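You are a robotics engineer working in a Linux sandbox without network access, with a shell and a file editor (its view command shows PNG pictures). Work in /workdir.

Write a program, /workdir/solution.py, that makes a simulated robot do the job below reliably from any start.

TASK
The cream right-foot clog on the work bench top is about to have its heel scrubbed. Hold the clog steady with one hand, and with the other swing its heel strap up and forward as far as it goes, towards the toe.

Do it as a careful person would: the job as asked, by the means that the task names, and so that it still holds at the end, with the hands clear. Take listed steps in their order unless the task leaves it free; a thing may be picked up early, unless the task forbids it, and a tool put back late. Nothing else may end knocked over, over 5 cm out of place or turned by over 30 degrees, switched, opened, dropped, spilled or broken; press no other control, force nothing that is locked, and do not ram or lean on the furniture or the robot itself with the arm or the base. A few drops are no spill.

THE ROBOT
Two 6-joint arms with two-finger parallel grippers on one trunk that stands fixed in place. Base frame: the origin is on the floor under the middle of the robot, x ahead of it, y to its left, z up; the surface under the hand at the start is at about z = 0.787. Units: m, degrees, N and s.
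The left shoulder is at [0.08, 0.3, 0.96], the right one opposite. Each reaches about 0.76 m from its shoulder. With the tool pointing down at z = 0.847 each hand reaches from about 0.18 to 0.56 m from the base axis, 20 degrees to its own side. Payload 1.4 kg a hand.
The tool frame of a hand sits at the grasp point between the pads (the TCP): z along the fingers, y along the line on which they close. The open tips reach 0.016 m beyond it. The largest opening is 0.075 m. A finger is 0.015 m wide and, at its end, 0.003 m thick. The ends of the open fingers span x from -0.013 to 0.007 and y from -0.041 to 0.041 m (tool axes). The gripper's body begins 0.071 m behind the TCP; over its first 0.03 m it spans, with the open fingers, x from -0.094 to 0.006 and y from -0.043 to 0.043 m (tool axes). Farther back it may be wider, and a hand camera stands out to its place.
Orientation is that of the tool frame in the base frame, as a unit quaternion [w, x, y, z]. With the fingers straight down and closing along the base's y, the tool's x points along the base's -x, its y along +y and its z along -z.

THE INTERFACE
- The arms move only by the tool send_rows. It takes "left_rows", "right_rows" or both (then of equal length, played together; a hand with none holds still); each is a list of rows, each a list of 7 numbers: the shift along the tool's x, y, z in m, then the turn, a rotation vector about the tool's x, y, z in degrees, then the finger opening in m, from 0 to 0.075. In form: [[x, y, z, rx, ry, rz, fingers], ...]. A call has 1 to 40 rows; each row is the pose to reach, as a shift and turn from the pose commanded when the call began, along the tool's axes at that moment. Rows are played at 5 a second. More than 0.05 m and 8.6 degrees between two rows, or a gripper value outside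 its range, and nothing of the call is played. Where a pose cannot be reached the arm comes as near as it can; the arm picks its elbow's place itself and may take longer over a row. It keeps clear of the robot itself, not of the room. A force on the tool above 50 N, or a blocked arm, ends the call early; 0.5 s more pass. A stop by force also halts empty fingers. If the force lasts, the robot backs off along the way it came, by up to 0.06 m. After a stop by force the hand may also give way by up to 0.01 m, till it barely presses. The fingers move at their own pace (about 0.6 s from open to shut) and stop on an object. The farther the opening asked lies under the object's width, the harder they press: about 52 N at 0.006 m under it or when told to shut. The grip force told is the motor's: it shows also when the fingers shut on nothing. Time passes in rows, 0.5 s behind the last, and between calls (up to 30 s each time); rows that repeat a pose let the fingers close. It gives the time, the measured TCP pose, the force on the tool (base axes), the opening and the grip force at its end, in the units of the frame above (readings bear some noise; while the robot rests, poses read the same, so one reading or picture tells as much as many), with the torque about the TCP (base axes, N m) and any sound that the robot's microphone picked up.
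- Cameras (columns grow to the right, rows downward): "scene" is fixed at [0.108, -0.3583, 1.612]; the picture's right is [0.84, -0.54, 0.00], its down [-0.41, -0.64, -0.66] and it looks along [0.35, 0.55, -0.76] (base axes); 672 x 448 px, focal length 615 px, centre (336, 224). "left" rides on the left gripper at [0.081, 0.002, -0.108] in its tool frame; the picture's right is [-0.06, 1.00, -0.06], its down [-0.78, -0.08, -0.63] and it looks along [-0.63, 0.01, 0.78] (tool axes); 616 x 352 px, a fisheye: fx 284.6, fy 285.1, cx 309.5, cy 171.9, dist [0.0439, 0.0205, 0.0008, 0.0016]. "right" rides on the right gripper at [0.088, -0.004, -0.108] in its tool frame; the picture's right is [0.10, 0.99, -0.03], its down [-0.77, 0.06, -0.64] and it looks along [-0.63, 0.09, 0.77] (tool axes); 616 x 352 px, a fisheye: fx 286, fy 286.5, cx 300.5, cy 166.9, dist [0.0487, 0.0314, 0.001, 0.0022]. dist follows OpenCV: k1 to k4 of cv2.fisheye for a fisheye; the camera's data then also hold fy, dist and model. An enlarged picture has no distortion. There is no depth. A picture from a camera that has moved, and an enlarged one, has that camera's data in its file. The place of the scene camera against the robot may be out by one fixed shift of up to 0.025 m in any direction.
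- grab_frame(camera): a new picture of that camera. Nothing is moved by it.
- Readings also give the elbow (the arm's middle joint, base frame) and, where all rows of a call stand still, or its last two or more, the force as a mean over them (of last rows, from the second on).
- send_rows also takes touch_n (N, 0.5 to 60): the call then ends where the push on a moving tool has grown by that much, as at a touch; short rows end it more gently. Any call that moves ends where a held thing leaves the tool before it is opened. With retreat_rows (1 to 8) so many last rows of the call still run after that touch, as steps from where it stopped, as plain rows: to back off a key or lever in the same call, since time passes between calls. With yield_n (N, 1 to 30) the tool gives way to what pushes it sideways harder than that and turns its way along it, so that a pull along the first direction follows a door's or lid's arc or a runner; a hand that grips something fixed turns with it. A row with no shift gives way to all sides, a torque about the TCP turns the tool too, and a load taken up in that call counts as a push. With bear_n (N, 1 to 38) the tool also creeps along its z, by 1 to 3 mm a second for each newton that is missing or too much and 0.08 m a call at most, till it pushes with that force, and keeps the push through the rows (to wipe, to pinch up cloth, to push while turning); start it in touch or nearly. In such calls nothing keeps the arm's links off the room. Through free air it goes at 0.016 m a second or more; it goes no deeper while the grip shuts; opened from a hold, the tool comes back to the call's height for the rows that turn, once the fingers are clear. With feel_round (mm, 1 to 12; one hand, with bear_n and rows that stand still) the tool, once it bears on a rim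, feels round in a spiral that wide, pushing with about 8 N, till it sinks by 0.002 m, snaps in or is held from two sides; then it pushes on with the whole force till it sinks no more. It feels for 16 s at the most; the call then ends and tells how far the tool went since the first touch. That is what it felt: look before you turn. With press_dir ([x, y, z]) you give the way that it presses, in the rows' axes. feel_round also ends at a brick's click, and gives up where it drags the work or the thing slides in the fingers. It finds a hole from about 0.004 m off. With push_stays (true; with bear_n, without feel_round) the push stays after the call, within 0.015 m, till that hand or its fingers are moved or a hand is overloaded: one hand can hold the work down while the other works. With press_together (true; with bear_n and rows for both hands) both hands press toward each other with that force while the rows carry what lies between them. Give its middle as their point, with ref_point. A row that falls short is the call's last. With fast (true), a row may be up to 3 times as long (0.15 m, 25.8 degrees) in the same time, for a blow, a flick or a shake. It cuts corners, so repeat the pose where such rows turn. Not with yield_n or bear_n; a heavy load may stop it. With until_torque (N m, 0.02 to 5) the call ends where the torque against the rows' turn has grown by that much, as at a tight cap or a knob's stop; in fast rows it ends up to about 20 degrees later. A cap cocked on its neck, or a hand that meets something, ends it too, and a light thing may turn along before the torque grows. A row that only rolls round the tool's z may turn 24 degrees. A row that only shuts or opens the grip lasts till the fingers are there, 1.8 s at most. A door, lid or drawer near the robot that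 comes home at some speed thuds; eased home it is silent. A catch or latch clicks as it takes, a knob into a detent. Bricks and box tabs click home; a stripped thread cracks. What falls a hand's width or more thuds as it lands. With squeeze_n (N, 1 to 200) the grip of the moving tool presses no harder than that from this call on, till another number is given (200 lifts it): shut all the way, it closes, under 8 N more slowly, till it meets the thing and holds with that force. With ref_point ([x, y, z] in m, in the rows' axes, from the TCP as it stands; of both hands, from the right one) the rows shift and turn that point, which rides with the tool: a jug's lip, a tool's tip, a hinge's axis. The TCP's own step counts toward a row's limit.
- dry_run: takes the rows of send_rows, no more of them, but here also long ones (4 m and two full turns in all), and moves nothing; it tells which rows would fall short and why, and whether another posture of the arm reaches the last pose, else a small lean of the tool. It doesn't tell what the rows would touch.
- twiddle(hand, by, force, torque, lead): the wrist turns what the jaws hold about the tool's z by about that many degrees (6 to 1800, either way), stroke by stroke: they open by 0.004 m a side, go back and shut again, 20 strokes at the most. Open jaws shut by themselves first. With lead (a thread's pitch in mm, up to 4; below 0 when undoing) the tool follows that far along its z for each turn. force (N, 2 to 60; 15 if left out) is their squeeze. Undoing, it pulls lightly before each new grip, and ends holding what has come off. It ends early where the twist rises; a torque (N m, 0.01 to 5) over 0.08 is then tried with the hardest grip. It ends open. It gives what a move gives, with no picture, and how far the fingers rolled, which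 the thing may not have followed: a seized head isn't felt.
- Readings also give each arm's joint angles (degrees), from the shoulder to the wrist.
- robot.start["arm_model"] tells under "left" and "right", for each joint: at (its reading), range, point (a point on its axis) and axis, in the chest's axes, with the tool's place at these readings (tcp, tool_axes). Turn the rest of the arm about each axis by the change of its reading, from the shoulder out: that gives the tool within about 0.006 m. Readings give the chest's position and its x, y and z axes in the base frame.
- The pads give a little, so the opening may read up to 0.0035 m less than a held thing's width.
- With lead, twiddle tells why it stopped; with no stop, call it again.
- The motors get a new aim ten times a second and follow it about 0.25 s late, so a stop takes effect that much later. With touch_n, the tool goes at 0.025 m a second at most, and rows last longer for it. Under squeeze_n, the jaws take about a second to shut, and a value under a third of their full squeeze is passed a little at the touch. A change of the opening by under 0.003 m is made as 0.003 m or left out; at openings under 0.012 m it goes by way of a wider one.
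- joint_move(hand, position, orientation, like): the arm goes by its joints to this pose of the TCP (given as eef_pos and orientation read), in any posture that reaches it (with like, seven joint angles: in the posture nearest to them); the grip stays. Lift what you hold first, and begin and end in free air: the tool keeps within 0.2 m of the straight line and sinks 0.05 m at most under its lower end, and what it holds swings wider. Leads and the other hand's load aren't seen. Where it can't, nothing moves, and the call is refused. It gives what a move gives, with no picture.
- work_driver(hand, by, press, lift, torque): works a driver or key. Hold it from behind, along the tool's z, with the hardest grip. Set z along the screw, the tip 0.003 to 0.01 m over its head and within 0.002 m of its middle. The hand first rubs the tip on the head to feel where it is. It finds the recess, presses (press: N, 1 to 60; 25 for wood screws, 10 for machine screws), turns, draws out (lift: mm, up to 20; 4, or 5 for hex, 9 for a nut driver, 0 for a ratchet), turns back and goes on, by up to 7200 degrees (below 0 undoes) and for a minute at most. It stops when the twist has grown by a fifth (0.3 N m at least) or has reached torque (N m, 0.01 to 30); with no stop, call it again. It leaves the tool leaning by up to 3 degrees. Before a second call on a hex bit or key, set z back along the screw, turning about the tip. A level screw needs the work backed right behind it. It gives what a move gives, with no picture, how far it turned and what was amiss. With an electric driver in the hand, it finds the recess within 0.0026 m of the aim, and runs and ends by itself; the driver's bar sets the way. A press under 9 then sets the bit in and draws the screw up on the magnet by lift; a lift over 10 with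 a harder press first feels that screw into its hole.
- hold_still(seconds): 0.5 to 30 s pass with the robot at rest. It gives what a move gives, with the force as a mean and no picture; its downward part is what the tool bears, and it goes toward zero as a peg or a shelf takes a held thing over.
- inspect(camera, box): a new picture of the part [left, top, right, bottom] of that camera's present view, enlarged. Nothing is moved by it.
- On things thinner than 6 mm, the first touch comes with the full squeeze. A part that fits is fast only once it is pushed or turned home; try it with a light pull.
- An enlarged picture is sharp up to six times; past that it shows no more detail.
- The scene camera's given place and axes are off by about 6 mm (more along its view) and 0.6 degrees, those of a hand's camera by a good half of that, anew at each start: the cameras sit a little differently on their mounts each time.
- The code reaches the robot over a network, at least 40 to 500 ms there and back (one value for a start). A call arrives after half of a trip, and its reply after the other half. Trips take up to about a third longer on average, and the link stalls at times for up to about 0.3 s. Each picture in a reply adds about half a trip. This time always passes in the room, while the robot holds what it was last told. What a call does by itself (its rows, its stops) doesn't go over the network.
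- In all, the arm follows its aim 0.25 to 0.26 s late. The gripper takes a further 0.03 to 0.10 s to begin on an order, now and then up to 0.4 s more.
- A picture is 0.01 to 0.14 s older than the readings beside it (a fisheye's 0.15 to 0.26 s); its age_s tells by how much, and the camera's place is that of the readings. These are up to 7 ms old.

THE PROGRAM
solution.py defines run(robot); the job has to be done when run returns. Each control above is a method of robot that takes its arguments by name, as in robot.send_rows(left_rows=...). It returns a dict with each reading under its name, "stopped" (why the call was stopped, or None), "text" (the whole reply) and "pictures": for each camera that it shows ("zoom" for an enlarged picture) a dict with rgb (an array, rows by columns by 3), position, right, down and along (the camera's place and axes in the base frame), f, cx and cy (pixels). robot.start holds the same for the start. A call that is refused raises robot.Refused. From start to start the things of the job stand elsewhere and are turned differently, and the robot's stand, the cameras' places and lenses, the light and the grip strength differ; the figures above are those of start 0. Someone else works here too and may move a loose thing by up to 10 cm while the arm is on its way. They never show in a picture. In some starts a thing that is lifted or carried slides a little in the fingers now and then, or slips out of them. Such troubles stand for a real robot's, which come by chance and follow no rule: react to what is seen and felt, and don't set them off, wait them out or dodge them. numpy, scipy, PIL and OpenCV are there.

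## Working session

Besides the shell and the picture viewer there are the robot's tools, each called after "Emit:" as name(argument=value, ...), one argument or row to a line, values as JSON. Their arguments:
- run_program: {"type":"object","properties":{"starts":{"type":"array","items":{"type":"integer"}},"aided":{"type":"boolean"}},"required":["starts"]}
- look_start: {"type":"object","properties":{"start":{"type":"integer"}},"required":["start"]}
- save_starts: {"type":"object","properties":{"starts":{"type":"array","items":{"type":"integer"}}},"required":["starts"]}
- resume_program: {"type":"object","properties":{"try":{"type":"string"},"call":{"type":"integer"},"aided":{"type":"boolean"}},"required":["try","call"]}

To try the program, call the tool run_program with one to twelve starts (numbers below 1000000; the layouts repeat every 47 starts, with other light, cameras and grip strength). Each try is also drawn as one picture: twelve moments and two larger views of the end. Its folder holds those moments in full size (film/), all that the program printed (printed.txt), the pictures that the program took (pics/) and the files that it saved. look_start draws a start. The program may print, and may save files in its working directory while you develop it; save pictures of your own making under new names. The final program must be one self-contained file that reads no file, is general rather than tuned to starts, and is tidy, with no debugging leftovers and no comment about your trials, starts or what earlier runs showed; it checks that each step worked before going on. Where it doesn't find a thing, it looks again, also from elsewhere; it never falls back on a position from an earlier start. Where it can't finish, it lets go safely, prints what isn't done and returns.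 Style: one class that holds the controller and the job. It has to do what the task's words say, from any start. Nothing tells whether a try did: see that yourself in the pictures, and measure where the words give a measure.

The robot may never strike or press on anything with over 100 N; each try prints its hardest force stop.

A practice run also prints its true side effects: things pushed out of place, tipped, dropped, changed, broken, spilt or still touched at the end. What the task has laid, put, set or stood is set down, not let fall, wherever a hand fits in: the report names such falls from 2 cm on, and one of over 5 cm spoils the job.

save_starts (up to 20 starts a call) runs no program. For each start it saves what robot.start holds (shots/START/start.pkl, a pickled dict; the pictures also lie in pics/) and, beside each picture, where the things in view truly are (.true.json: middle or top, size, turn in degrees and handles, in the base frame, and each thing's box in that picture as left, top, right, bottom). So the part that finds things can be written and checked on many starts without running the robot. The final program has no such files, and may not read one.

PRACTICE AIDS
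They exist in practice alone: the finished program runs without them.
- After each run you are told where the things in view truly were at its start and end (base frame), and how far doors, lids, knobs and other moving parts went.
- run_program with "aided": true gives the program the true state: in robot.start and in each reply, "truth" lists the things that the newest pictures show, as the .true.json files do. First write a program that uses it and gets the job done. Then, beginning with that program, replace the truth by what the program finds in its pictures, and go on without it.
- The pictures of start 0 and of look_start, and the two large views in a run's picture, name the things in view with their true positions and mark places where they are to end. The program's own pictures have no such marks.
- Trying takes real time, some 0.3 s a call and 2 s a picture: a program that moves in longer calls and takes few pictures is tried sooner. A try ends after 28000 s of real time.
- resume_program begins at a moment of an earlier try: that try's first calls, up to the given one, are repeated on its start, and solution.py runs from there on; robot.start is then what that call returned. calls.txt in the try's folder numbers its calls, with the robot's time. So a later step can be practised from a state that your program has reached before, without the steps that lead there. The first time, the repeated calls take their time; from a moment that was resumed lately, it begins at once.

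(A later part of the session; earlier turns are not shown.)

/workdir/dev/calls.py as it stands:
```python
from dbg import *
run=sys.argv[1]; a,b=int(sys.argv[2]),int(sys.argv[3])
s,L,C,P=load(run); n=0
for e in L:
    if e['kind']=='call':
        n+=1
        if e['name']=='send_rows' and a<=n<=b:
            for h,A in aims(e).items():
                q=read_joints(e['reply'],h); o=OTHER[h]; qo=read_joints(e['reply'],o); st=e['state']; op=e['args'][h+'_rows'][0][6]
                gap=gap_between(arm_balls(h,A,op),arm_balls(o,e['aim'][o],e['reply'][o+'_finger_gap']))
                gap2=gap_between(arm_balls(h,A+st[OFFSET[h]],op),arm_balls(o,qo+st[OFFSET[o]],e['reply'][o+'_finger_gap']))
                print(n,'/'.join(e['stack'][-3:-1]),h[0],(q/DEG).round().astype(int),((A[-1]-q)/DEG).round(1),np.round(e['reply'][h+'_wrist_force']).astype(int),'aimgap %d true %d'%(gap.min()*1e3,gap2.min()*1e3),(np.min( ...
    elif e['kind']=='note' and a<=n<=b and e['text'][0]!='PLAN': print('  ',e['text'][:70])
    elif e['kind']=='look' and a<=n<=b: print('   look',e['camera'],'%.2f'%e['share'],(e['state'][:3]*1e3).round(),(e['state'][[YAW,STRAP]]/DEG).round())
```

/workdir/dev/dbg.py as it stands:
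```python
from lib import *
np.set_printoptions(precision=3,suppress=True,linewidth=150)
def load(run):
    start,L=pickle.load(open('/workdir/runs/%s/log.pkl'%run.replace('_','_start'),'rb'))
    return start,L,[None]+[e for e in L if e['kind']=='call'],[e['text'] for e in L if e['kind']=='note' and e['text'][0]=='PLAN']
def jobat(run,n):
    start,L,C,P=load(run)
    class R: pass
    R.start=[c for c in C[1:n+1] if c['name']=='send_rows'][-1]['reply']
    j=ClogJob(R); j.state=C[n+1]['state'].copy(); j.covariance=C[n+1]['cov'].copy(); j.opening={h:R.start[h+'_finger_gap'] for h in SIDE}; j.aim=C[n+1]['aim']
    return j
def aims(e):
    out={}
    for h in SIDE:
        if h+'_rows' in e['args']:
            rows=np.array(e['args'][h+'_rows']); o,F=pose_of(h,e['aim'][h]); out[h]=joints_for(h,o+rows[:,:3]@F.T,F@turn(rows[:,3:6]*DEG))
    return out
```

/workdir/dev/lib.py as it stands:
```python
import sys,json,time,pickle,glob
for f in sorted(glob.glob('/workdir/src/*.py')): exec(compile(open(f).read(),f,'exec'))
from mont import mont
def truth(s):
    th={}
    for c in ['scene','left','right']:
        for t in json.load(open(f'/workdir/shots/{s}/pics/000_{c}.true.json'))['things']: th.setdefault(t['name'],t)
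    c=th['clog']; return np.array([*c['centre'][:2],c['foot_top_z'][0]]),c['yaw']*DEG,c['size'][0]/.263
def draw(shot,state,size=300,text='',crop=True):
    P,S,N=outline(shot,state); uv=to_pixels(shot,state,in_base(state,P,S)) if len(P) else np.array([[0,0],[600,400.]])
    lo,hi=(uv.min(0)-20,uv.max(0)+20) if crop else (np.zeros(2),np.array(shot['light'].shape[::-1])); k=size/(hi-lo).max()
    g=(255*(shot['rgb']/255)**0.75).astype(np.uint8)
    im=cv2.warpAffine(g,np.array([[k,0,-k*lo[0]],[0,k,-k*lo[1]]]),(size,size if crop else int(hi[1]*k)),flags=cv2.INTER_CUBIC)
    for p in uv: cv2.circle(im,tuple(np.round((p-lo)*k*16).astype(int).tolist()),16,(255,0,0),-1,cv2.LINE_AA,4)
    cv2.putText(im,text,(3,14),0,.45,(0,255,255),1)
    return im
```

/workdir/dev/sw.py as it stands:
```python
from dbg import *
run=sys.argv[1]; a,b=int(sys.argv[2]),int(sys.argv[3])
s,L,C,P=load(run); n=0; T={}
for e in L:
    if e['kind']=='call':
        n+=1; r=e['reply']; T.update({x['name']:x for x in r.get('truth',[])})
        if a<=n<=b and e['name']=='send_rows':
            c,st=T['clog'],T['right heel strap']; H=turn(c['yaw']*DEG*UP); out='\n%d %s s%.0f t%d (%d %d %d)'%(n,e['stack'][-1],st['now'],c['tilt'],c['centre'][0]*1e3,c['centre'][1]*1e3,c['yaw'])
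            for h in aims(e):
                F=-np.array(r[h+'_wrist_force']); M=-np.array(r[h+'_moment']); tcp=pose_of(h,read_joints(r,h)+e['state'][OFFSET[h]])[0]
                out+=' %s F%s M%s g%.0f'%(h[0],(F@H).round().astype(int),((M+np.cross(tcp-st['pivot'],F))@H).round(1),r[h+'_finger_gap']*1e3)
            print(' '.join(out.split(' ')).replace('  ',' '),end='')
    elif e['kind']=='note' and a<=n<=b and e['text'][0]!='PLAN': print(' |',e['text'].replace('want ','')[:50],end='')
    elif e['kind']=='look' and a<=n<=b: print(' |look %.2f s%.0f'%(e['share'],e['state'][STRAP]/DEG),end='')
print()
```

```bash
cd /workdir/dev && export OMP_NUM_THREADS=1 OPENBLAS_NUM_THREADS=1 && python3 calls.py 039_2012 55 80; python3 sw.py 039_2012 68 78
```

```text
55 reach_in/glide l [-14  81  73 -40 -33 -77] [-0.2  0.7 -0.5  0.6  0.2 -0.5] [-2  1  2] aimgap 164 true 164 [44 15 58]
   look left 0.68 [558. -71. 660.] [210.  80.]
57 reach_in/glide l [-15  84  66 -37 -32 -77] [-0.4  0.6 -0.4  0.7  0.5 -0.5] [-5  3  3] aimgap 160 true 161 [38  5 57]
   look left 0.70 [558. -71. 659.] [210.  80.]
59 reach_in/glide l [-17  89  57 -32 -30 -78] [-0.3  0.8 -0.6  0.5  0.2 -0.3] [-8  2  5] aimgap 158 true 159 [31 -1 56]
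   look left 0.63 [559. -71. 659.] [211.  80.]
   want miss 1
61 hold_down/glide l [-17  90  55 -32 -30 -78] [ 0.   0.8 -0.5 -0.8 -0.1  0.2] [-8  2  6] aimgap 160 true 161 [31 -1 57]
62 guarded/attempt l [-17  90  56 -31 -30 -78] [-0.3  2.4  1.1  4.9  0.9  0.8] [-2  0  6] aimgap 162 true 163 [-12  -4  55]
   want rest [ 3. -1. -4.]
63 stand_before/travel r [ 46  63  62  36 -56  68] [ 0.1  0.5 -0.1 -0.4 -0.6  0. ] [-3 -6  0] aimgap -4 true -15 [58 62 44]
   look right 0.85 [555. -73. 659.] [210.  80.]
65 reach_in/glide r [ 44  63  65  28 -56  63] [-0.3  0.5 -0.   0.1  0.4 -0.1] [-1  0  1] aimgap 4 true -5 [59 31 19]
   look right 0.95 [554. -74. 659.] [211.  80.]
67 reach_in/glide r [ 42  64  65  25 -55  60] [-0.3  0.7 -0.2  0.1  0.3 -0.1] [-4 -4  1] aimgap 22 true 11 [60 17 11]
   look right 1.00 [554. -74. 659.] [211.  80.]
69 reach_in/glide r [ 40  66  64  22 -54  57] [-0.3  0.9 -0.8 -0.4  0.4 -0.4] [-4 -3  2] aimgap 22 true 21 [51  8 10]
   look right 1.00 [555. -75. 659.] [211.  80.]
71 reach_in/trim r [ 40  66  64  21 -55  58] [-0.1  0.  -0.3 -0.2 -0.4  0.2] [-2 -3 -1] aimgap 22 true 22 [53 12  8]
   want miss 1
72 attempt/grip_strap r [ 40  66  64  20 -55  58] [-0.1  0.  -0.3  0.8 -0.5 -0.7] [0 0 0] aimgap 23 true 24 [54 31 -4]
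73 guarded/attempt l [-16  90  56 -31 -29 -77] [ 0.9  6.2  2.9 13.5  6.8  2.7] [-1 -2 14] aimgap 26 true 23 [-97   6  63]
73 guarded/attempt r [ 40  66  64  19 -55  60] [-0.1 -0.8 -0.2  2.4 -3.2 -0. ] [ 2  1 -1] aimgap 22 true 20 [54 31 -4]
   want 80 now 77 torque 1.2 holder 11
74 guarded/attempt l [-16  91  56 -32 -29 -78] [ 1.9  5.7  2.6 13.5  9.   3. ] [-4 -2 13] aimgap 63 true 47 [-96  83 105]
74 guarded/attempt r [ 41  61  78   3 -56  59] [-0.4 -1.2  0.7  2.5 -6.3  3. ] [11  8 -3] aimgap 51 true 15 [54 29 -4]
   want 87 now 85 torque 2.5 holder 10
75 guarded/attempt l [-16  91  56 -32 -29 -78] [ 1.9  5.7  2.6 13.4  8.9  3. ] [-4 -3 14] aimgap 54 true 46 [-92  86 106]
75 guarded/attempt r [ 41  59  88 -12 -56  57] [-0.4 -0.8  1.5  1.7 -7.1  4.4] [12  8 -2] aimgap 46 true 16 [53 19  4]
   want 94 now 92 torque 2.5 holder 11
76 guarded/attempt l [-16  93  56 -29 -25 -78] [ 1.1  3.7  1.8 10.4  5.4  3.6] [-1  1  2] aimgap 46 true 43 [-92  86 106]
76 guarded/attempt r [ 41  58  90 -14 -60  60] [ -0.2   0.    7.5 -11.2  -4.6   0.8] [2 1 0] aimgap 36 true 19 [36  8 13]
   SETBACK stopped in row 2 (left hand): the force on the tool passed its
77 release_strap/guarded l [-16  92  56 -29 -25 -78] [-0.   0.2 -0.1 -0.4 -0.3 -0.1] [1 0 0] aimgap 30 true 26 [-6  9 69]
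77 release_strap/guarded r [ 41  58  90 -14 -60  60] [ 0.   0.  -0.2  0.1 -0.1 -0.1] [-3 -2  1] aimgap 29 true 26 [52 19  0]
78 guarded/release_strap r [ 41  58  90 -14 -60  60] [ 0.   0.  -0.1 -0.2 -0.1 -0.4] [-2 -3 -1] aimgap 29 true 26 [52  9  0]
79 release_strap/back_off r [ 49  52  93   2 -65  73] [ 0.3 -0.9  1.1 -1.2 -0.7 -0.6] [ 3  4 -3] aimgap 25 true 20 [55 18  0]
   look right 0.91 [544. -76. 660.] [207.  89.]
 |look 1.00 s80
69 move s82 t0 (551 -66 -150) r F[-5 -1 -2] M[ 0.1 -0.3 -0.1] g42 |look 1.00 s80
71 move s82 t0 (551 -66 -150) r F[-3 -2 1] M[ 0.1 -0.2 -0.1] g42 | miss 1
72 set_fingers s82 t2 (551 -67 -149) r F[0 0 0] M[-0. -0. 0.] g19
73 swing s82 t3 (551 -66 -150) l F[ -2 -1 -14] M[-0. -1.3 0.1] g0 r F[3 0 1] M[ 0.2 0.3 -0.1] g18 | 80 now 77 torque 1.2 holder 11
74 swing s82 t0 (544 -69 -151) l F[ -5  0 -13] M[-0.2 -1.4 0.1] g0 r F[14 2 3] M[-0.3 1.6 -0.2] g18 | 87 now 85 torque 2.5 holder 10
75 swing s87 t0 (541 -70 -150) l F[ -5  0 -14] M[-0.2 -1.5 0.1] g0 r F[14 2 2] M[-0.3 1.8 -0.3] g18 | 94 now 92 torque 2.5 holder 11
76 swing s87 t2 (536 -78 -155) l F[-1 1 -2] M[-0. -0.2 -0.1] g0 r F[2 1 0] M[-0.1 0.3 0.2] g18 | SETBACK stopped in row 2 (left hand): the force on
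77 ease s87 t2 (536 -78 -155) l F[ 1 -1 0] M[0.1 0.1 0. ] g0 r F[-3 -1 -1] M[ 0. -0.3 -0.1] g18
78 set_fingers s87 t0 (537 -77 -155) r F[-3 -2 1] M[ 0.1 -0.2 -0.1] g42
```

```bash
cd /workdir && cat src/a_geom.py; cat src/c_plan.py
```

```text
"""Holds a clog down with one hand and swings its heel strap forward with the other.

A model of the clog is fitted to the cameras' pictures; the same fit tells how far the soft arms are
from their readings. One hand leans on the heel's rim or on the upper, whichever is in better reach,
and the other pinches the strap from edge to edge and turns it about its hinge up to its stop.
A clog that someone has turned is turned back; one that is out of reach is slid nearer, and is left
near its first place.

Lengths are in metres and angles in radians unless a name or a comment says otherwise.
"""
import itertools
import re

import cv2
import numpy as np
from scipy import ndimage
from scipy.interpolate import CubicSpline
from scipy.spatial.transform import Rotation

DEG = np.pi / 180
UP = np.array([0.0, 0.0, 1.0])

# The arms.
SIDE = {"left": 1, "right": -1}
OTHER = {"left": "right", "right": "left"}
UPPER_ARM, FOREARM, ELBOW_BEND, WRIST, HAND, CRANK = 0.264, 0.2522, 13.76 * DEG, 0.0739, 0.1665, 0.044
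JOINT_LOW = np.array([-148, -88, 14, -88, -88, -118]) * DEG
JOINT_HIGH = np.array([148, 118, 175, 88, 88, 118]) * DEG
NEARLY_STRETCHED = np.array([0, 0, 15, 0, 0, 0]) * DEG  # the elbow's last degrees add no reach
STIFFNESS = np.array([80, 80, 80, 10, 10, 10.0])  # N m per radian
WIDE_OPEN = 0.075

# The clog, at its nominal size. Its frame lies under its middle, with x toward the toe.
# The sections are in mm, at x = -HALF_LENGTH * cos(STATIONS); the upper starts at the fifth.
HALF_LENGTH = 131.5
STATIONS = np.linspace(0, np.pi, 11)
SOLE = CubicSpline(STATIONS, [
    [0, 19.4, 32.9, 39.4, 40.0, 44.1, 51.6, 48.0, 35.0, 16.1, 0],  # half width
    [0.9, 0.2, 0.2, 0.2, -1.0, -2.2, -0.5, 1.9, 3.4, 2.8, 0.1],  # middle line
    [6.5, 5.1, 2.3, 2.8, 2.0, 2.5, 1.5, 0.6, 9.0, 15.9, 18.7],  # underside
    [50.0, 50.5, 47.1, 45.9, 46.0, 40.1, 36.1, 33.9, 33.5, 33.3, 33.8]], axis=1)  # rim
UPPER = CubicSpline(STATIONS[4:], [
    [101.8, 97.2, 86.6, 76.8, 66.4, 50.0, 34.0],  # ridge
    [2.88, 3.54, 3.41, 2.97, 2.04, 2.04, 2.15]], axis=1)  # exponent of the section's superellipse
COLLAR = CubicSpline([0, 0.25, 0.5, 0.75, 1], [-49.9, -28.7, -18.1, -12.5, -9.9])
STRAP_RADIUS = CubicSpline(np.array([-90, -62, -40, -24, -11, 0, 11, 24, 40, 62, 90]) * DEG,
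                           np.array([46.7, 51.1, 70.5, 92.1, 102.8, 105.2, 100.6, 87.7, 64.5, 46.5, 41.8]) / 1000)
STRAP_HALF_WIDTH = CubicSpline([0, 0.05, 0.105], [0.0077, 0.0078, 0.0097])
HINGE = np.array([-0.0253, 0.0, 0.0547])
MIDDLE = np.array([0.0, 0.0, 0.05])
STRAP_BACK, STRAP_FORWARD = 22 * DEG, 135 * DEG


def unit(v):
    return v / np.linalg.norm(v, axis=-1, keepdims=True)


def vectors(*parts):
    return np.stack(np.broadcast_arrays(*parts), -1).astype(float)


def turn(rotation_vector):
    v = np.asarray(rotation_vector, float)
    return Rotation.from_rotvec(v.reshape(-1, 3)).as_matrix().reshape(v.shape + (3,))


def apply(rotation, v):
    return (rotation @ np.asarray(v)[..., None])[..., 0]


def inverse(rotation):
    return np.swapaxes(rotation, -1, -2)


def shortfall(value, least, enough):
    """A cost that is 0 from `enough` on, 1 at `least` and rises steeply beyond."""
    lack = np.maximum((enough - value) / (enough - least), 0)
    return lack ** 2 + 10 * np.maximum(lack - 1, 0)


def chain(hand, q):
    """Points on the six joint axes, those axes, the TCP and the tool's rotation."""
    q1, q2, q3, q4, q5, q6 = np.moveaxis(q, -1, 0)[..., None]
    out = np.cos(q1) * [1, 0, 0] + np.sin(q1) * [0, 1, 0]
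    across = np.cross(UP, out)

    def ray(angle):
        return out * np.sin(angle) + UP * np.cos(angle)

    pitch = q2 + q3 + q4
    base = np.broadcast_to([0.06, 0.3 * SIDE[hand], 0.96], out.shape)
    shoulder = base + 0.02 * out
    elbow = shoulder + UPPER_ARM * ray(q2)
    wrist = elbow + FOREARM * ray(q2 + q3 - ELBOW_BEND)
    knuckle = wrist + WRIST * ray(pitch)
    under = ray(pitch + np.pi / 2)
    z = ray(pitch) * np.cos(q5) + across * np.sin(q5)
    x = under * np.cos(q6) + np.cross(z, under) * np.sin(q6)
    return (np.stack([base, shoulder, elbow, wrist, knuckle, knuckle], -2),
            np.stack([np.broadcast_to(UP, out.shape), across, across, across, -under, z], -2),
            knuckle + CRANK * x + HAND * z, np.stack([x, np.cross(z, x), z], -1))


def pose_of(hand, q):
    return chain(hand, q)[2:]


def joints_for(hand, position, rotation):
    """Joint angles for a tool pose. Out of reach, the arm is stretched toward it."""
    x, z = rotation[..., 0], rotation[..., 2]
    w = position - CRANK * x - HAND * z - [0.06, 0.3 * SIDE[hand], 0.96]
    q1 = np.arctan2(w[..., 1], w[..., 0])
    c, s = np.cos(q1), np.sin(q1)
    q5 = np.arcsin(np.clip(z[..., 1] * c - z[..., 0] * s, -1, 1))
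    pitch = np.arctan2(-z[..., 0] * c - z[..., 1] * s, -z[..., 2]) + np.pi
    out = np.hypot(w[..., 0], w[..., 1]) - 0.02 - WRIST * np.sin(pitch)
    up = w[..., 2] - WRIST * np.cos(pitch)
    cosine = (out ** 2 + up ** 2 - UPPER_ARM ** 2 - FOREARM ** 2) / (2 * UPPER_ARM * FOREARM)
    bend = np.arccos(np.clip(cosine, -1, 1))
    q2 = np.arctan2(out, up) - np.arctan2(FOREARM * np.sin(bend), UPPER_ARM + FOREARM * np.cos(bend))
    under = vectors(np.cos(pitch) * c, np.cos(pitch) * s, -np.sin(pitch))
    q6 = np.arctan2((np.cross(under, x) * z).sum(-1), (under * x).sum(-1))
    return vectors(q1, q2, bend + ELBOW_BEND, pitch - q2 - bend - ELBOW_BEND, q5, q6)


def jacobian(hand, q):
    points, axes, tcp, _ = chain(hand, q)
    return inverse(np.concatenate([np.cross(axes, tcp[..., None, :] - points), axes], -1))


def lean(hand, q, force, torque=(0, 0, 0)):
    """The joint aim at which the soft arm, held at q, exerts this force and torque at its TCP."""
    wrench = np.concatenate(np.broadcast_arrays(force, torque), -1)
    return q + apply(inverse(jacobian(hand, q)), wrench) / STIFFNESS


def joint_room(q):
    return np.minimum(q - JOINT_LOW - NEARLY_STRETCHED, JOINT_HIGH - q).min(-1)


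def kept_in_range(hand, q):
    """Joint angles within the limits that keep the TCP where it is at q, at the cost of its rotation."""
    position = pose_of(hand, q)[0]
    for _ in range(3):
        q = np.clip(q, JOINT_LOW + 1 * DEG, JOINT_HIGH - 1 * DEG)
        q[..., :3] += apply(np.linalg.pinv(jacobian(hand, q)[..., :3, :3], 0.05), position - pose_of(hand, q)[0])
    return q


def hand_balls(opening):
    """Balls (x, y, z, radius) that fill the hand, in its tool frame; those of the fingers come first."""
    balls = []
    for z, count in ((0.014, 2), (0.008, 3), (0.001, 3), (-0.007, 3), (-0.016, 3), (-0.027, 4), (-0.04, 4),
                     (-0.054, 4)):
        radius = 0.0015 + (0.016 - z) * 0.13
        balls += [(x, side * (opening / 2 + radius), z, radius) for side in (-1, 1)
                  for x in np.linspace(min(z - 0.014, -0.006) + radius, 0.006 - radius, count)]
    balls += [(x, y, -0.083, 0.021) for x in (-0.078, -0.044, -0.01) for y in (-0.027, 0.027)]
    balls += [(-CRANK, 0, z, 0.033) for z in (-0.105, -0.135, -0.166)]
    return np.array(balls + [(0.02, 0, -0.11, 0.015), (0.05, 0, -0.11, 0.015), (0.088, 0, -0.113, 0.022)])


FINGER_BALLS = int((hand_balls(0)[:, 2] > -0.06).sum())


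def arm_balls(hand, q, opening):
    """Centres and radii of balls that fill a hand and its arm."""
    points, axes, tcp, rotation = chain(hand, q)
    local = hand_balls(opening)
    _, shoulder, elbow, wrist, knuckle, _ = np.moveaxis(points, -2, 0)
    motor = knuckle + 0.07 * axes[..., 4, :]
    crook = elbow + np.sin(ELBOW_BEND) * np.cross(axes[..., 2, :], elbow - wrist)
    arm = [motor, (motor + wrist) / 2, *np.linspace(wrist, crook, 6)[2:5], *np.linspace(wrist, elbow, 6),
           *np.linspace(elbow, shoulder, 5)[1:]]
    centres = np.concatenate([tcp[..., None, :] + local[:, :3] @ inverse(rotation), np.stack(arm, -2)], -2)
    return centres, np.r_[local[:, 3], 0.052, [0.04] * (len(arm) - 1)]


def gap_between(first, second):
    """The least distance between the balls of two arms."""
    some = np.r_[0:FINGER_BALLS:3, FINGER_BALLS:len(first[1]) - 1]
    (a, radii_a), (b, radii_b) = ((np.float32(c[..., some, :]), np.float32(r[some])) for c, r in (first, second))
    squared = (a ** 2).sum(-1)[..., None] + (b ** 2).sum(-1)[..., None, :] - 2 * a @ inverse(b)
    return (np.sqrt(np.maximum(squared, 0)) - radii_a[:, None] - radii_b).min((-1, -2))


def sole_grid(count):
    t = np.linspace(0, np.pi, count)
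    width, middle, low, rim = SOLE(t)
    x = -HALF_LENGTH * np.cos(t)
    ring = [(0.97, 0.9, low), (1, 1, 0.7 * low + 0.3 * rim), (1, 1, 0.4 * low + 0.6 * rim), (0.975, 0.92, rim),
            (0.94, 0.8, rim), (0.93, 0.75, 0.4 * low + 0.6 * rim)]
    ring += [(along, -across, z) for along, across, z in ring[::-1]]
    return np.stack([vectors(along * x, middle + across * width, z) for along, across, z in ring], 1) / 1000


def upper_grid(count):
    around = np.linspace(0, np.pi, count)
    t = np.linspace(np.arccos(-COLLAR(np.sin(around)) / HALF_LENGTH), np.pi, count)
    width, middle, _, rim = SOLE(t)
    ridge, power = UPPER(t)
    r = (np.abs(np.cos(around)) ** power + np.sin(around) ** power) ** (-1 / power)
    return vectors(-HALF_LENGTH * np.cos(t), middle + width * r * np.cos(around),
                   rim + (ridge - rim) * r * np.sin(around)) / 1000


def strap_line(bearing):
    """The strap's middle line in its own frame: origin on the hinge, apex toward -x."""
    return vectors(-np.cos(bearing), np.sin(bearing), 0) * STRAP_RADIUS(bearing)[..., None]


def strap_grid(count):
    line = strap_line(np.interp(np.linspace(0, 10, count), np.arange(11), STRAP_RADIUS.x))
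    outward = 0.0018 * unit(np.cross(UP, np.gradient(line, axis=0)))
    half = STRAP_HALF_WIDTH(-line[:, :1]) * UP
    return np.stack([line + outward - half, line + outward + half, line - outward + half, line - outward - half], 1)


def distance_field(*grids, cell=0.002, border=0.08):
    """A function that gives the distance of points from the surfaces spanned by the grids."""
    surface = np.concatenate([ndimage.zoom(g, (4, 120 / g.shape[1], 1), order=1).reshape(-1, 3) for g in grids])
    low = surface.min(0) - border
    index = np.round((surface - low) / cell).astype(int)
    free = np.ones(index.max(0) + int(border / cell), bool)
    free[tuple(index.T)] = False
    field = ndimage.distance_transform_edt(free) * cell
    return lambda p: ndimage.map_coordinates(field, np.moveaxis((p - low) / cell, -1, 0), order=1, mode="nearest")


# The plans. A touch is a tool pose in the frame of the clog or of its strap; a dict of arrays holds many at once.
FROM_CLOG = distance_field(sole_grid(60), upper_grid(40))
FROM_STRAP = distance_field(strap_grid(60) * [1, 1, 1.15])
GRIP_OPENING = 0.042
STAND_OFF = 0.07
POOR_PLAN, WORST_PLAN = 20.0, 50.0
STIFF_HINGE = 2.1  # N m that plans allow for
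FARTHEST_LEAN = 0.185
SURE_FRICTION = 0.4
SOLE_FRONT = 0.072  # where the sole leaves the bench; the strap's hinge tips the clog over this line


def combinations(*values):
    return np.array(list(itertools.product(*values)), float).T


def with_strap_at(state, angle):
    return np.r_[state[:STRAP], angle, state[STRAP + 1:]]


def joints_at(hand, state, touch, back=0.0):
    """Joint readings that put the hand at a touch, or so far short of it."""
    part = turn(state[YAW] * UP) @ strap_turn(state[STRAP] * touch["on_strap"])
    rotation = part @ touch["axes"]
    position = in_base(state, touch["point"].reshape(-1, 3), touch["on_strap"]).reshape(touch["point"].shape)
    return joints_for(hand, position - back * rotation[..., 2], rotation) - state[OFFSET[hand]]


def trunk_room(centres, radii):
    """How far a hand and its forearm are from the robot's trunk."""
    return (np.maximum(centres[..., 0] - 0.15, centres[..., 2] - 0.905) - radii)[..., :-4].min(-1)


def clearances(hand, state, q, opening):
    """The room round the arm, that of its fingers from the clog, and that of its fingers from the strap."""
    centres, radii = arm_balls(hand, q + state[OFFSET[hand]], opening)
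    local = (centres - state[PLACE]) @ turn(state[YAW] * UP) / state[SIZE]
    bench = local[..., 2] * state[SIZE] - radii
    clog = FROM_CLOG(local) * state[SIZE] - radii
    strap = FROM_STRAP((local - HINGE) @ strap_turn(state[STRAP])) * state[SIZE] - radii
    room = np.min([bench.min(-1), trunk_room(centres, radii), np.minimum(clog, strap)[..., FINGER_BALLS:].min(-1)], 0)
    return room, clog[..., :FINGER_BALLS].min(-1), strap[..., :FINGER_BALLS].min(-1)


def pick(touches, which):
    return {key: value[which] for key, value in touches.items()}


def aimed_axes(heading, tilt, roll):
    """Tool axes that point along a level heading, tilted down, and rolled from the camera hanging below."""
    level = np.stack([np.broadcast_to(-UP, heading.shape), np.cross(UP, heading), heading], -1)
    return level @ turn(np.outer(tilt, [0, 1, 0])) @ turn(np.outer(roll, UP))


def touching(point, axes, last_step, cost):
    """Touches of the shut fingers, which are moved along their last step till they meet the clog."""
    fingers = hand_balls(0)[:FINGER_BALLS]
    for _ in range(4):
        gap = (FROM_CLOG(point[:, None] + fingers[:, :3] @ inverse(axes)) - fingers[:, 3]).min(-1)
        point += np.outer(gap, unit(last_step))
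    return {"point": point, "axes": axes, "last_step": np.broadcast_to(last_step, point.shape), "cost": cost,
            "on_strap": np.zeros(len(cost), bool)}


def resting(point, axes, drop, push, cost, **forces):
    """Holds, where the fingers come straight down on the clog from the height `drop`.

    They push along `push`, with `light` N by themselves and `firm` N while the strap is swung. The other hand
    then presses the strap toward its hinge with the share `press` of that and pulls it round with `pull` N per N m.
    """
    return {**touching(point, axes, -drop * UP, cost), "push": np.broadcast_to(push, point.shape),
            **{key: np.full(len(cost), value) for key, value in forces.items()}}


def heel_holds():
    """Shut fingers laid over the heel's rim, under the strap."""
    def rim(t):
        width, _, _, height = SOLE(np.abs(t))
        return vectors(-0.96 * HALF_LENGTH * np.cos(t), 0.86 * np.sign(t) * width, height) / 1000

    where, skew, tilt, roll = combinations(range(-36, 37, 9), range(-60, 61, 15), (18, 26, 34),
                                           (-110, -90, -70, -50, 50, 70, 90, 110)) * DEG
    inward = unit(np.cross(rim(where + 0.02) - rim(where - 0.02), UP))
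    heading = apply(turn(np.outer(skew, UP)), inward)
    axes = aimed_axes(heading, tilt, roll)
    point = rim(where) + 0.014 * heading / np.cos(0.7 * skew)[:, None] + 0.008 * UP - 0.016 * axes[..., 2]
    cost = where ** 2 + (skew / 1.6) ** 2 + ((tilt - 0.42) / 0.45) ** 2 + ((np.abs(roll) - np.pi / 2) / 0.9) ** 2
    return resting(point, axes, 0.005, unit(0.15 * inward - UP), cost, light=5.5, firm=16.0, press=0.0, pull=4.5)


def upper_holds():
    """Shut fingertips set on the ridge of the upper."""
    x, heading, tilt, roll = combinations((4, 20, 36, 44, 52, 62), np.arange(0, 360, 20) * DEG,
                                          np.arange(20, 81, 15) * DEG, np.arange(-135, 136, 45) * DEG)
    axes = aimed_axes(vectors(np.cos(heading), np.sin(heading), 0), tilt, roll)
    point = vectors(x, 0, UPPER(np.arccos(-x / HALF_LENGTH))[0] + 10) / 1000 - 0.016 * axes[..., 2]
    push = unit(np.array([-0.2, 0, -1]))
    cost = 0.3 + (1 - axes[..., 2] @ push) ** 2
    return resting(point, axes, 0.015, push, cost, light=10.0, firm=27.0, press=0.33, pull=2.0)


def sole_touches(x, inward):
    """Shut fingertips against the sole's wall, pushing along `inward` through the point x of its long axis."""
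    heading, tilt, roll = combinations(range(0, 360, 20), range(20, 81, 15), range(-135, 181, 45)) * DEG
    axes = aimed_axes(vectors(np.cos(heading), np.sin(heading), 0), tilt, roll)
    point = [x, 0, 0.024] - inward * [0.165, 0.075, 0] - 0.016 * axes[..., 2]
    return touching(point, axes, 0.008 * inward, shortfall(axes[..., 2] @ inward, 0.15, 0.5))


def all_grips():
    """Ways to pinch the strap from edge to edge, and how awkward each is."""
    bearing, skew, twist, flip = combinations(np.arange(-36, 37, 6) * DEG, np.arange(-60, 61, 10) * DEG,
                                              np.arange(-30, 31, 10) * DEG, (-1, 1))
    along = unit(strap_line(bearing + 0.01) - strap_line(bearing - 0.01))
    z, y = apply(turn(np.outer(skew, UP)), np.cross(along, UP)), np.outer(flip, UP)
    axes = turn(twist[:, None] * along) @ np.stack([np.cross(y, z), y, z], -1)
    return {"point": strap_line(bearing) + apply(axes, [0.003, 0, 0.002]), "axes": axes, "along": along, "twist": twist,
            "cost": (twist / 0.55) ** 2 + (skew / 1.2) ** 2, "on_strap": np.ones(len(twist), bool)}


HOLDS, GRIPS = (heel_holds(), upper_holds()), all_grips()


def swing_loads(state, hold, grip, torque):
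    """What turns the hinge with that torque: the pinch's force and moment, and the holding hand's counterforce."""
    heading = turn(state[YAW] * UP)
    strap, (forward, axis, _) = heading @ strap_turn(state[STRAP]), heading.T
    pull = np.multiply.outer(hold["pull"] * torque, strap[:, 2])
    press = np.multiply.outer(hold["press"] * hold["firm"], heading @ strap_turn(min(state[STRAP], np.pi / 2))[:, 0])
    arm = state[SIZE] * grip["point"] @ strap.T
    moment = np.multiply.outer(torque - np.cross(arm, press) @ axis, axis) - np.cross(arm, pull)
    counter = np.minimum((pull + press) @ forward, SURE_FRICTION * hold["firm"] + hold["firm"] * hold["push"][..., 0])
    return pull + press, moment, -np.multiply.outer(counter, forward)


def if_stiff(cost):
    """Flattens a cost that comes true only with a stiff hinge, so that it ranks below a sure collision."""
    return np.minimum(cost, 4 + 0.15 * cost)


def reach_cost(hand, state, touches, opening, force, moment):
    """Which touches the hand reaches, its joints there, the cost of that, and the fingers' clearances."""
    q = joints_at(hand, state, touches)
    which = np.flatnonzero(joint_room(q) > 2 * DEG)
    q, force, moment = (np.broadcast_to(v, (len(q), np.shape(v)[-1]))[which] for v in (q, force, moment))
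    room, from_clog, from_strap = clearances(hand, state, q, opening)
    aim = lean(hand, q, force, moment)
    cost = (touches["cost"][which] + shortfall(room, 0.008, 0.022) + shortfall(joint_room(q), 4 * DEG, 20 * DEG)
            + if_stiff(shortfall(joint_room(aim + NEARLY_STRETCHED), 2 * DEG, 10 * DEG))
            + shortfall(trunk_room(*arm_balls(hand, aim, 0)), 0, 0.02))
    return which, q, cost, from_clog, from_strap


def before_last_step(touch, share=1.0):
    return {**touch, "point": touch["point"] - share * touch.get("last_step", 0)}


def entry_cost(hand, state, touches, opening):
    """The cost of the straight way in to touches, or out of them."""
    cost = 0
    for back in (STAND_OFF / 2, STAND_OFF):
        q = joints_at(hand, state, before_last_step(touches), back)
        cost = np.maximum(cost, shortfall(joint_room(q), 2 * DEG, 8 * DEG)
                          + shortfall(np.min(clearances(hand, state, q, opening), 0), 0.002, 0.01))
    return cost


def bearable_share(hand, q, aim):
    """How much of a lean the arm may take before it counts as blocked."""
    return np.minimum(1, FARTHEST_LEAN / np.linalg.norm(pose_of(hand, aim)[0] - pose_of(hand, q)[0], axis=-1))


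def rated_holds(hand, state, holds, angles):
    """The holds in reach, with their joints and the cost of keeping them while the strap passes these angles."""
    holds = pick(holds, joint_room(joints_at(hand, state, holds)) > 2 * DEG)
    heading, q = turn(state[YAW] * UP), joints_at(hand, state, holds)
    if not len(q):
        return holds
    for angle in angles:
        counter = swing_loads(with_strap_at(state, angle), holds, pick(GRIPS, 0), STIFF_HINGE)[2]
        aim = lean(hand, q, holds["firm"][:, None] * holds["push"] @ heading.T + counter)
        holds["firm"] = holds["firm"] * bearable_share(hand, q, aim)
    tip = holds["point"] + 0.016 * holds["axes"][..., 2]
    worst = 0
    for angle in angles:
        now = with_strap_at(state, angle)
        force, _, counter = swing_loads(now, holds, pick(GRIPS, 0), STIFF_HINGE)
        push = holds["firm"][:, None] * holds["push"] @ heading.T + counter
        tipping = STIFF_HINGE + state[SIZE] * (np.cross(HINGE - [SOLE_FRONT, 0, 0], force @ heading)
                                               + np.cross(tip - [SOLE_FRONT, 0, 0], push @ heading))[:, 1]
        _, _, cost, _, from_strap = reach_cost(hand, now, holds, 0, push, np.zeros(3))
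        cost += shortfall(from_strap, 0.002, 0.011) + if_stiff(shortfall(-tipping, -0.15, 0.5))
        worst = np.maximum(worst, cost)
    worst += np.maximum(*(entry_cost(hand, with_strap_at(state, angle), holds, 0) for angle in angles[[0, -1]]))
    lifted = joints_at(hand, state, before_last_step(holds, 0.6))
    worst += shortfall(clearances(hand, with_strap_at(state, angles[-1]), lifted, 0)[2], 0.004, 0.012)
    return {**holds, "joints": q, "aim": lean(hand, q, push), "cost": worst}


def grip_costs(hand, state, hold, angles):
    """For each grip at each strap angle: the joints, the cost of being there and that of getting in or out."""
    shape = len(GRIPS["cost"]), len(angles)
    joints, there, entry = np.zeros((*shape, 6)), np.full(shape, np.inf), np.full(shape, np.inf)
    for k, angle in enumerate(angles):
        now = with_strap_at(state, angle)
        force, moment, _ = swing_loads(now, hold, GRIPS, STIFF_HINGE)
        which, q, cost, from_clog, _ = reach_cost(hand, now, GRIPS, GRIP_OPENING, force, moment)
        wringing = (moment @ turn(state[YAW] * UP) @ strap_turn(angle) * GRIPS["along"]).sum(-1) + 0.9 * GRIPS["twist"]
        joints[which, k] = q
        there[which, k] = (cost + shortfall(from_clog, 0.001, 0.008)
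                           + if_stiff(shortfall(-np.abs(wringing[which]), -1, -0.2)))
        entry[which, k] = entry_cost(hand, now, pick(GRIPS, which), GRIP_OPENING)
    return joints, there, entry


def cheapest_strokes(there, entry):
    """Splits the swing into strokes, each with a grip of its own. Gives the cost and (grip, last angle's index)s."""
    last = there.shape[1] - 1
    plans = {last: (0.0, [])}
    for i in reversed(range(last)):
        cost = np.maximum.accumulate(there[:, i:], 1) + np.maximum(entry[:, i:], entry[:, [i]]) + 0.5
        plans[i] = min((cost[:, j - i].min() + plans[j][0], [(cost[:, j - i].argmin(), j)] + plans[j][1])
                       for j in range(i + 1, last + 1))
    return plans[0]


def plan_swing(state, end, dislike, worst):
    """The cheapest way to swing the strap to `end` under one hold: cost, holder, hold and (grip, angle) strokes."""
    angles = np.linspace(state[STRAP], end, 2 + int(abs(end - state[STRAP]) / (15 * DEG)))
    choices = [(hand, rated_holds(hand, state, holds, angles)) for hand in SIDE for holds in HOLDS]
    best = worst, None, None, []
    for holder, holds in sorted(choices, key=lambda choice: choice[1]["cost"].min(initial=np.inf)):
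        if holds["cost"].min(initial=np.inf) + 0.7 > best[0]:
            break
        swinger, hold_cost = OTHER[holder], holds["cost"] + dislike(holder, holds["joints"])
        grip_joints, there, entry = grip_costs(swinger, state, pick(holds, hold_cost.argmin()), angles)
        there += dislike(swinger, grip_joints)
        usable, least = there < there.min(0) + 3, cheapest_strokes(there, entry)[0]
        swinging_arm = arm_balls(swinger, grip_joints[usable] + state[OFFSET[swinger]], GRIP_OPENING)
        order = np.argsort(hold_cost)
        for h in np.r_[order[:40], order[40:400:4]]:
            if hold_cost[h] + least > best[0] - 0.15:
                break
            to_arm, to_aim = (gap_between(swinging_arm, arm_balls(holder, holds[key][h] + state[OFFSET[holder]], 0))
                              for key in ("joints", "aim"))
            beside = np.full(there.shape, np.inf)
            beside[usable] = there[usable] + shortfall(np.minimum(to_arm, to_aim + 0.008), 0.006, 0.018)
            cost, strokes = cheapest_strokes(beside, entry)
            if cost + hold_cost[h] < best[0]:
                best = cost + hold_cost[h], holder, pick(holds, h), [(pick(GRIPS, g), angles[k]) for g, k in strokes]
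    return best


def plan(state, dislike):
    """The best swing for the whole way, or for its first part if a change of hold makes that easier."""
    choice = plan_swing(state, STRAP_FORWARD, dislike, WORST_PLAN)
    for middle in (80 * DEG, 55 * DEG):
        if choice[0] > 3.5 and middle > state[STRAP] + 15 * DEG:
            first, *way = plan_swing(state, middle, dislike, choice[0] - 1)
            second = plan_swing(with_strap_at(state, middle), STRAP_FORWARD, dislike, choice[0] - first)[0]
            if first + second < choice[0] - 0.1:
                choice = first + second, *way
    return choice


def turning_pushes(state, change, shift):
    """Pushes on toe or heel that turn the clog: touches, the state after, and the cost of not moving it by `shift`."""
    for x, pivot in ((0.095, -0.055), (-0.105, 0.035)):
        step = pivot * state[SIZE] * (turn(state[YAW] * UP) - turn((state[YAW] + change) * UP))[:, 0]
        after = np.r_[state[PLACE] + step, state[YAW] + change, state[SIZE:]]
        yield sole_touches(x, vectors(0, np.sign(x * change), 0)), after, np.linalg.norm(shift - step) / 0.005


def slides(state, shift):
    """Pinches on the strap and pushes on the sole that slide the clog by about `shift`, in the same form."""
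    ways = [(GRIPS, share * shift, (GRIPS["twist"] / 0.15) ** 2) for share in (1, 0.75, 0.5)]
    for inward in vectors([1, -1, 0, 0], [0, 0, 1, -1], 0):
        heading = turn(state[YAW] * UP) @ inward
        if heading @ unit(shift) > 0.8:
            ways.append((sole_touches(-0.012, inward), heading * (heading @ shift), 0))
    for touches, step, cost in ways:
        missing = np.linalg.norm(shift - step) / np.linalg.norm(shift)
        yield touches, np.r_[state[PLACE] + step, state[YAW:]], cost + 15 * missing


def plan_shift(state, ways, dislike):
    """The cheapest of these ways to move the clog: cost, hand, touch and the state after it."""
    best = WORST_PLAN, None, None, None
    for (touches, after, basic_cost), hand in itertools.product(ways, SIDE):
        opening = GRIP_OPENING if touches is GRIPS else 0
        cost = basic_cost + dislike(hand, joints_at(hand, state, touches))
        for now in (state, after):
            which, _, reach, from_clog, from_strap = reach_cost(hand, now, touches, opening, np.zeros(3), np.zeros(3))
            there = np.full(len(cost), np.inf)
            there[which] = (reach + shortfall(from_clog if opening else from_strap, 0.004, 0.015)
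                            + entry_cost(hand, now, pick(touches, which), opening))
            cost += there / 2
        if cost.min() < best[0]:
            best = cost.min(), hand, pick(touches, cost.argmin()), after
    return best
```

```bash
cd /workdir && ls runs/039_2012 runs/039_2012/film; sed -n 70,80p runs/039_2012/calls.txt | cut -c1-700; cat dev/wrap.py; cat dev/calls.py
```

```text
# ---- development wrapper
import pickle, traceback, time, sys
_LOG = []
class _Spy:
    def __init__(s, robot): s.r = robot; s.start = robot.start; s.Refused = robot.Refused; s.job = None
    def __getattr__(s, name):
        def call(**k):
            r = getattr(s.r, name)(**k)
            stack = [f.name for f in traceback.extract_stack()[:-1] if hasattr(ClogJob, f.name) and f.name not in ('run', 'send')]
            _LOG.append(dict(kind='call', name=name, args=k, reply=r, stack=stack, state=s.job.state.copy(), cov=s.job.covariance.copy(), aim=dict(s.job.aim), cpu=time.process_time()))
            return r
        return call
def _hook(name):
    f = getattr(ClogJob, name)
    def g(self, *a, **k):
        if name != 'look': _LOG.append(dict(kind=name, args=a, state=self.state.copy()))
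        r = f(self, *a, **k)
        if name == 'look': _LOG.append(dict(kind='look', camera=a[0], ok=r, share=_FITS[-1][0] if len(_FITS) < 2 else max(f[0] for f in _FITS), fit=max(_FITS, key=lambda f: f[0])[1], state=self.state.copy()))
        _FITS.clear()
        return r
    setattr(ClogJob, name, g)
_FITS = []
_fine = fine_fit
def fine_fit(*a, **k):
    r = _fine(*a, **k); _FITS.append(r); return r
_search = search
def search(*a, **k):
    r = _search(*a, **k); _FITS.clear(); _LOG.append(dict(kind='look', camera='search ' + a[0]['camera'], ok=r[0] > GOOD_FIT, share=r[0], fit=r[1], state=r[1])); return r
_hook('look')
ClogJob.note = property(None, lambda s, v: _LOG.append(dict(kind='note', text=v)))
def run(robot):
    spy = _Spy(robot); job = spy.job = ClogJob(spy)
    try: job.run()
    except BaseException: _LOG.append(dict(kind='note', text=traceback.format_exc()[-900:])); print('EXC', traceback.format_exc()[-200:])
    pickle.dump((robot.start, _LOG), open('log.pkl', 'wb'))
from dbg import *
run=sys.argv[1]; a,b=int(sys.argv[2]),int(sys.argv[3])
s,L,C,P=load(run); n=0
for e in L:
    if e['kind']=='call':
        n+=1
        if e['name']=='send_rows' and a<=n<=b:
            for h,A in aims(e).items():
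                q=read_joints(e['reply'],h); o=OTHER[h]; qo=read_joints(e['reply'],o); st=e['state']; op=e['args'][h+'_rows'][0][6]
                gap=gap_between(arm_balls(h,A,op),arm_balls(o,e['aim'][o],e['reply'][o+'_finger_gap']))
                gap2=gap_between(arm_balls(h,A+st[OFFSET[h]],op),arm_balls(o,qo+st[OFFSET[o]],e['reply'][o+'_finger_gap']))
                print(n,'/'.join(e['stack'][-3:-1]),h[0],(q/DEG).round().astype(int),((A[-1]-q)/DEG).round(1),np.round(e['reply'][h+'_wrist_force']).astype(int),'aimgap %d true %d'%(gap.min()*1e3,gap2.min()*1e3),(np.min(clearances(h,st,A,op),1)*1e3).astype(int))
    elif e['kind']=='note' and a<=n<=b and e['text'][0]!='PLAN': print('  ',e['text'][:70])
    elif e['kind']=='look' and a<=n<=b: print('   look',e['camera'],'%.2f'%e['share'],(e['state'][:3]*1e3).round(),(e['state'][[YAW,STRAP]]/DEG).round())ls: cannot access 'runs/039_2012': No such file or directory
ls: cannot access 'runs/039_2012/film': No such file or directory
sed: can't read runs/039_2012/calls.txt: No such file or directory
```

```bash
cd /workdir && ls -d runs/039*; cat dev/dbg.py; d=$(ls -d runs/039*2012); ls $d $d/film; sed -n 70,80p $d/calls.txt | cut -c1-500
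```

```text
runs/039_start113
runs/039_start2008
runs/039_start2012
runs/039_start2024
runs/039_start2025
runs/039_start2034
runs/039_start2037
runs/039_start2038
runs/039_start2039
runs/039_start2040
runs/039_start66
runs/039_start86
from lib import *
np.set_printoptions(precision=3,suppress=True,linewidth=150)
def load(run):
    start,L=pickle.load(open('/workdir/runs/%s/log.pkl'%run.replace('_','_start'),'rb'))
    return start,L,[None]+[e for e in L if e['kind']=='call'],[e['text'] for e in L if e['kind']=='note' and e['text'][0]=='PLAN']
def jobat(run,n):
    start,L,C,P=load(run)
    class R: pass
    R.start=[c for c in C[1:n+1] if c['name']=='send_rows'][-1]['reply']
    j=ClogJob(R); j.state=C[n+1]['state'].copy(); j.covariance=C[n+1]['cov'].copy(); j.opening={h:R.start[h+'_finger_gap'] for h in SIDE}; j.aim=C[n+1]['aim']
    return j
def aims(e):
    out={}
    for h in SIDE:
        if h+'_rows' in e['args']:
            rows=np.array(e['args'][h+'_rows']); o,F=pose_of(h,e['aim'][h]); out[h]=joints_for(h,o+rows[:,:3]@F.T,F@turn(rows[:,3:6]*DEG))
    return out
runs/039_start2012:
calls.txt
film
film.png
log.pkl
pics
printed.txt
solution.py

runs/039_start2012/film:
00_0s.png
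01_14s.png
02_42s.png
03_59s.png
04_76s.png
05_93s.png
06_118s.png
07_140s.png
08_160s.png
09_188s.png
10_236s.png
11_261s.png
70 123.1 s grab_frame
71 125.0 s send_rows
72 126.5 s send_rows
73 129.1 s send_rows
74 130.8 s send_rows
75 132.4 s send_rows
76 133.6 s send_rows
77 134.8 s send_rows
78 136.1 s send_rows
79 138.3 s send_rows
80 138.6 s grab_frame
```

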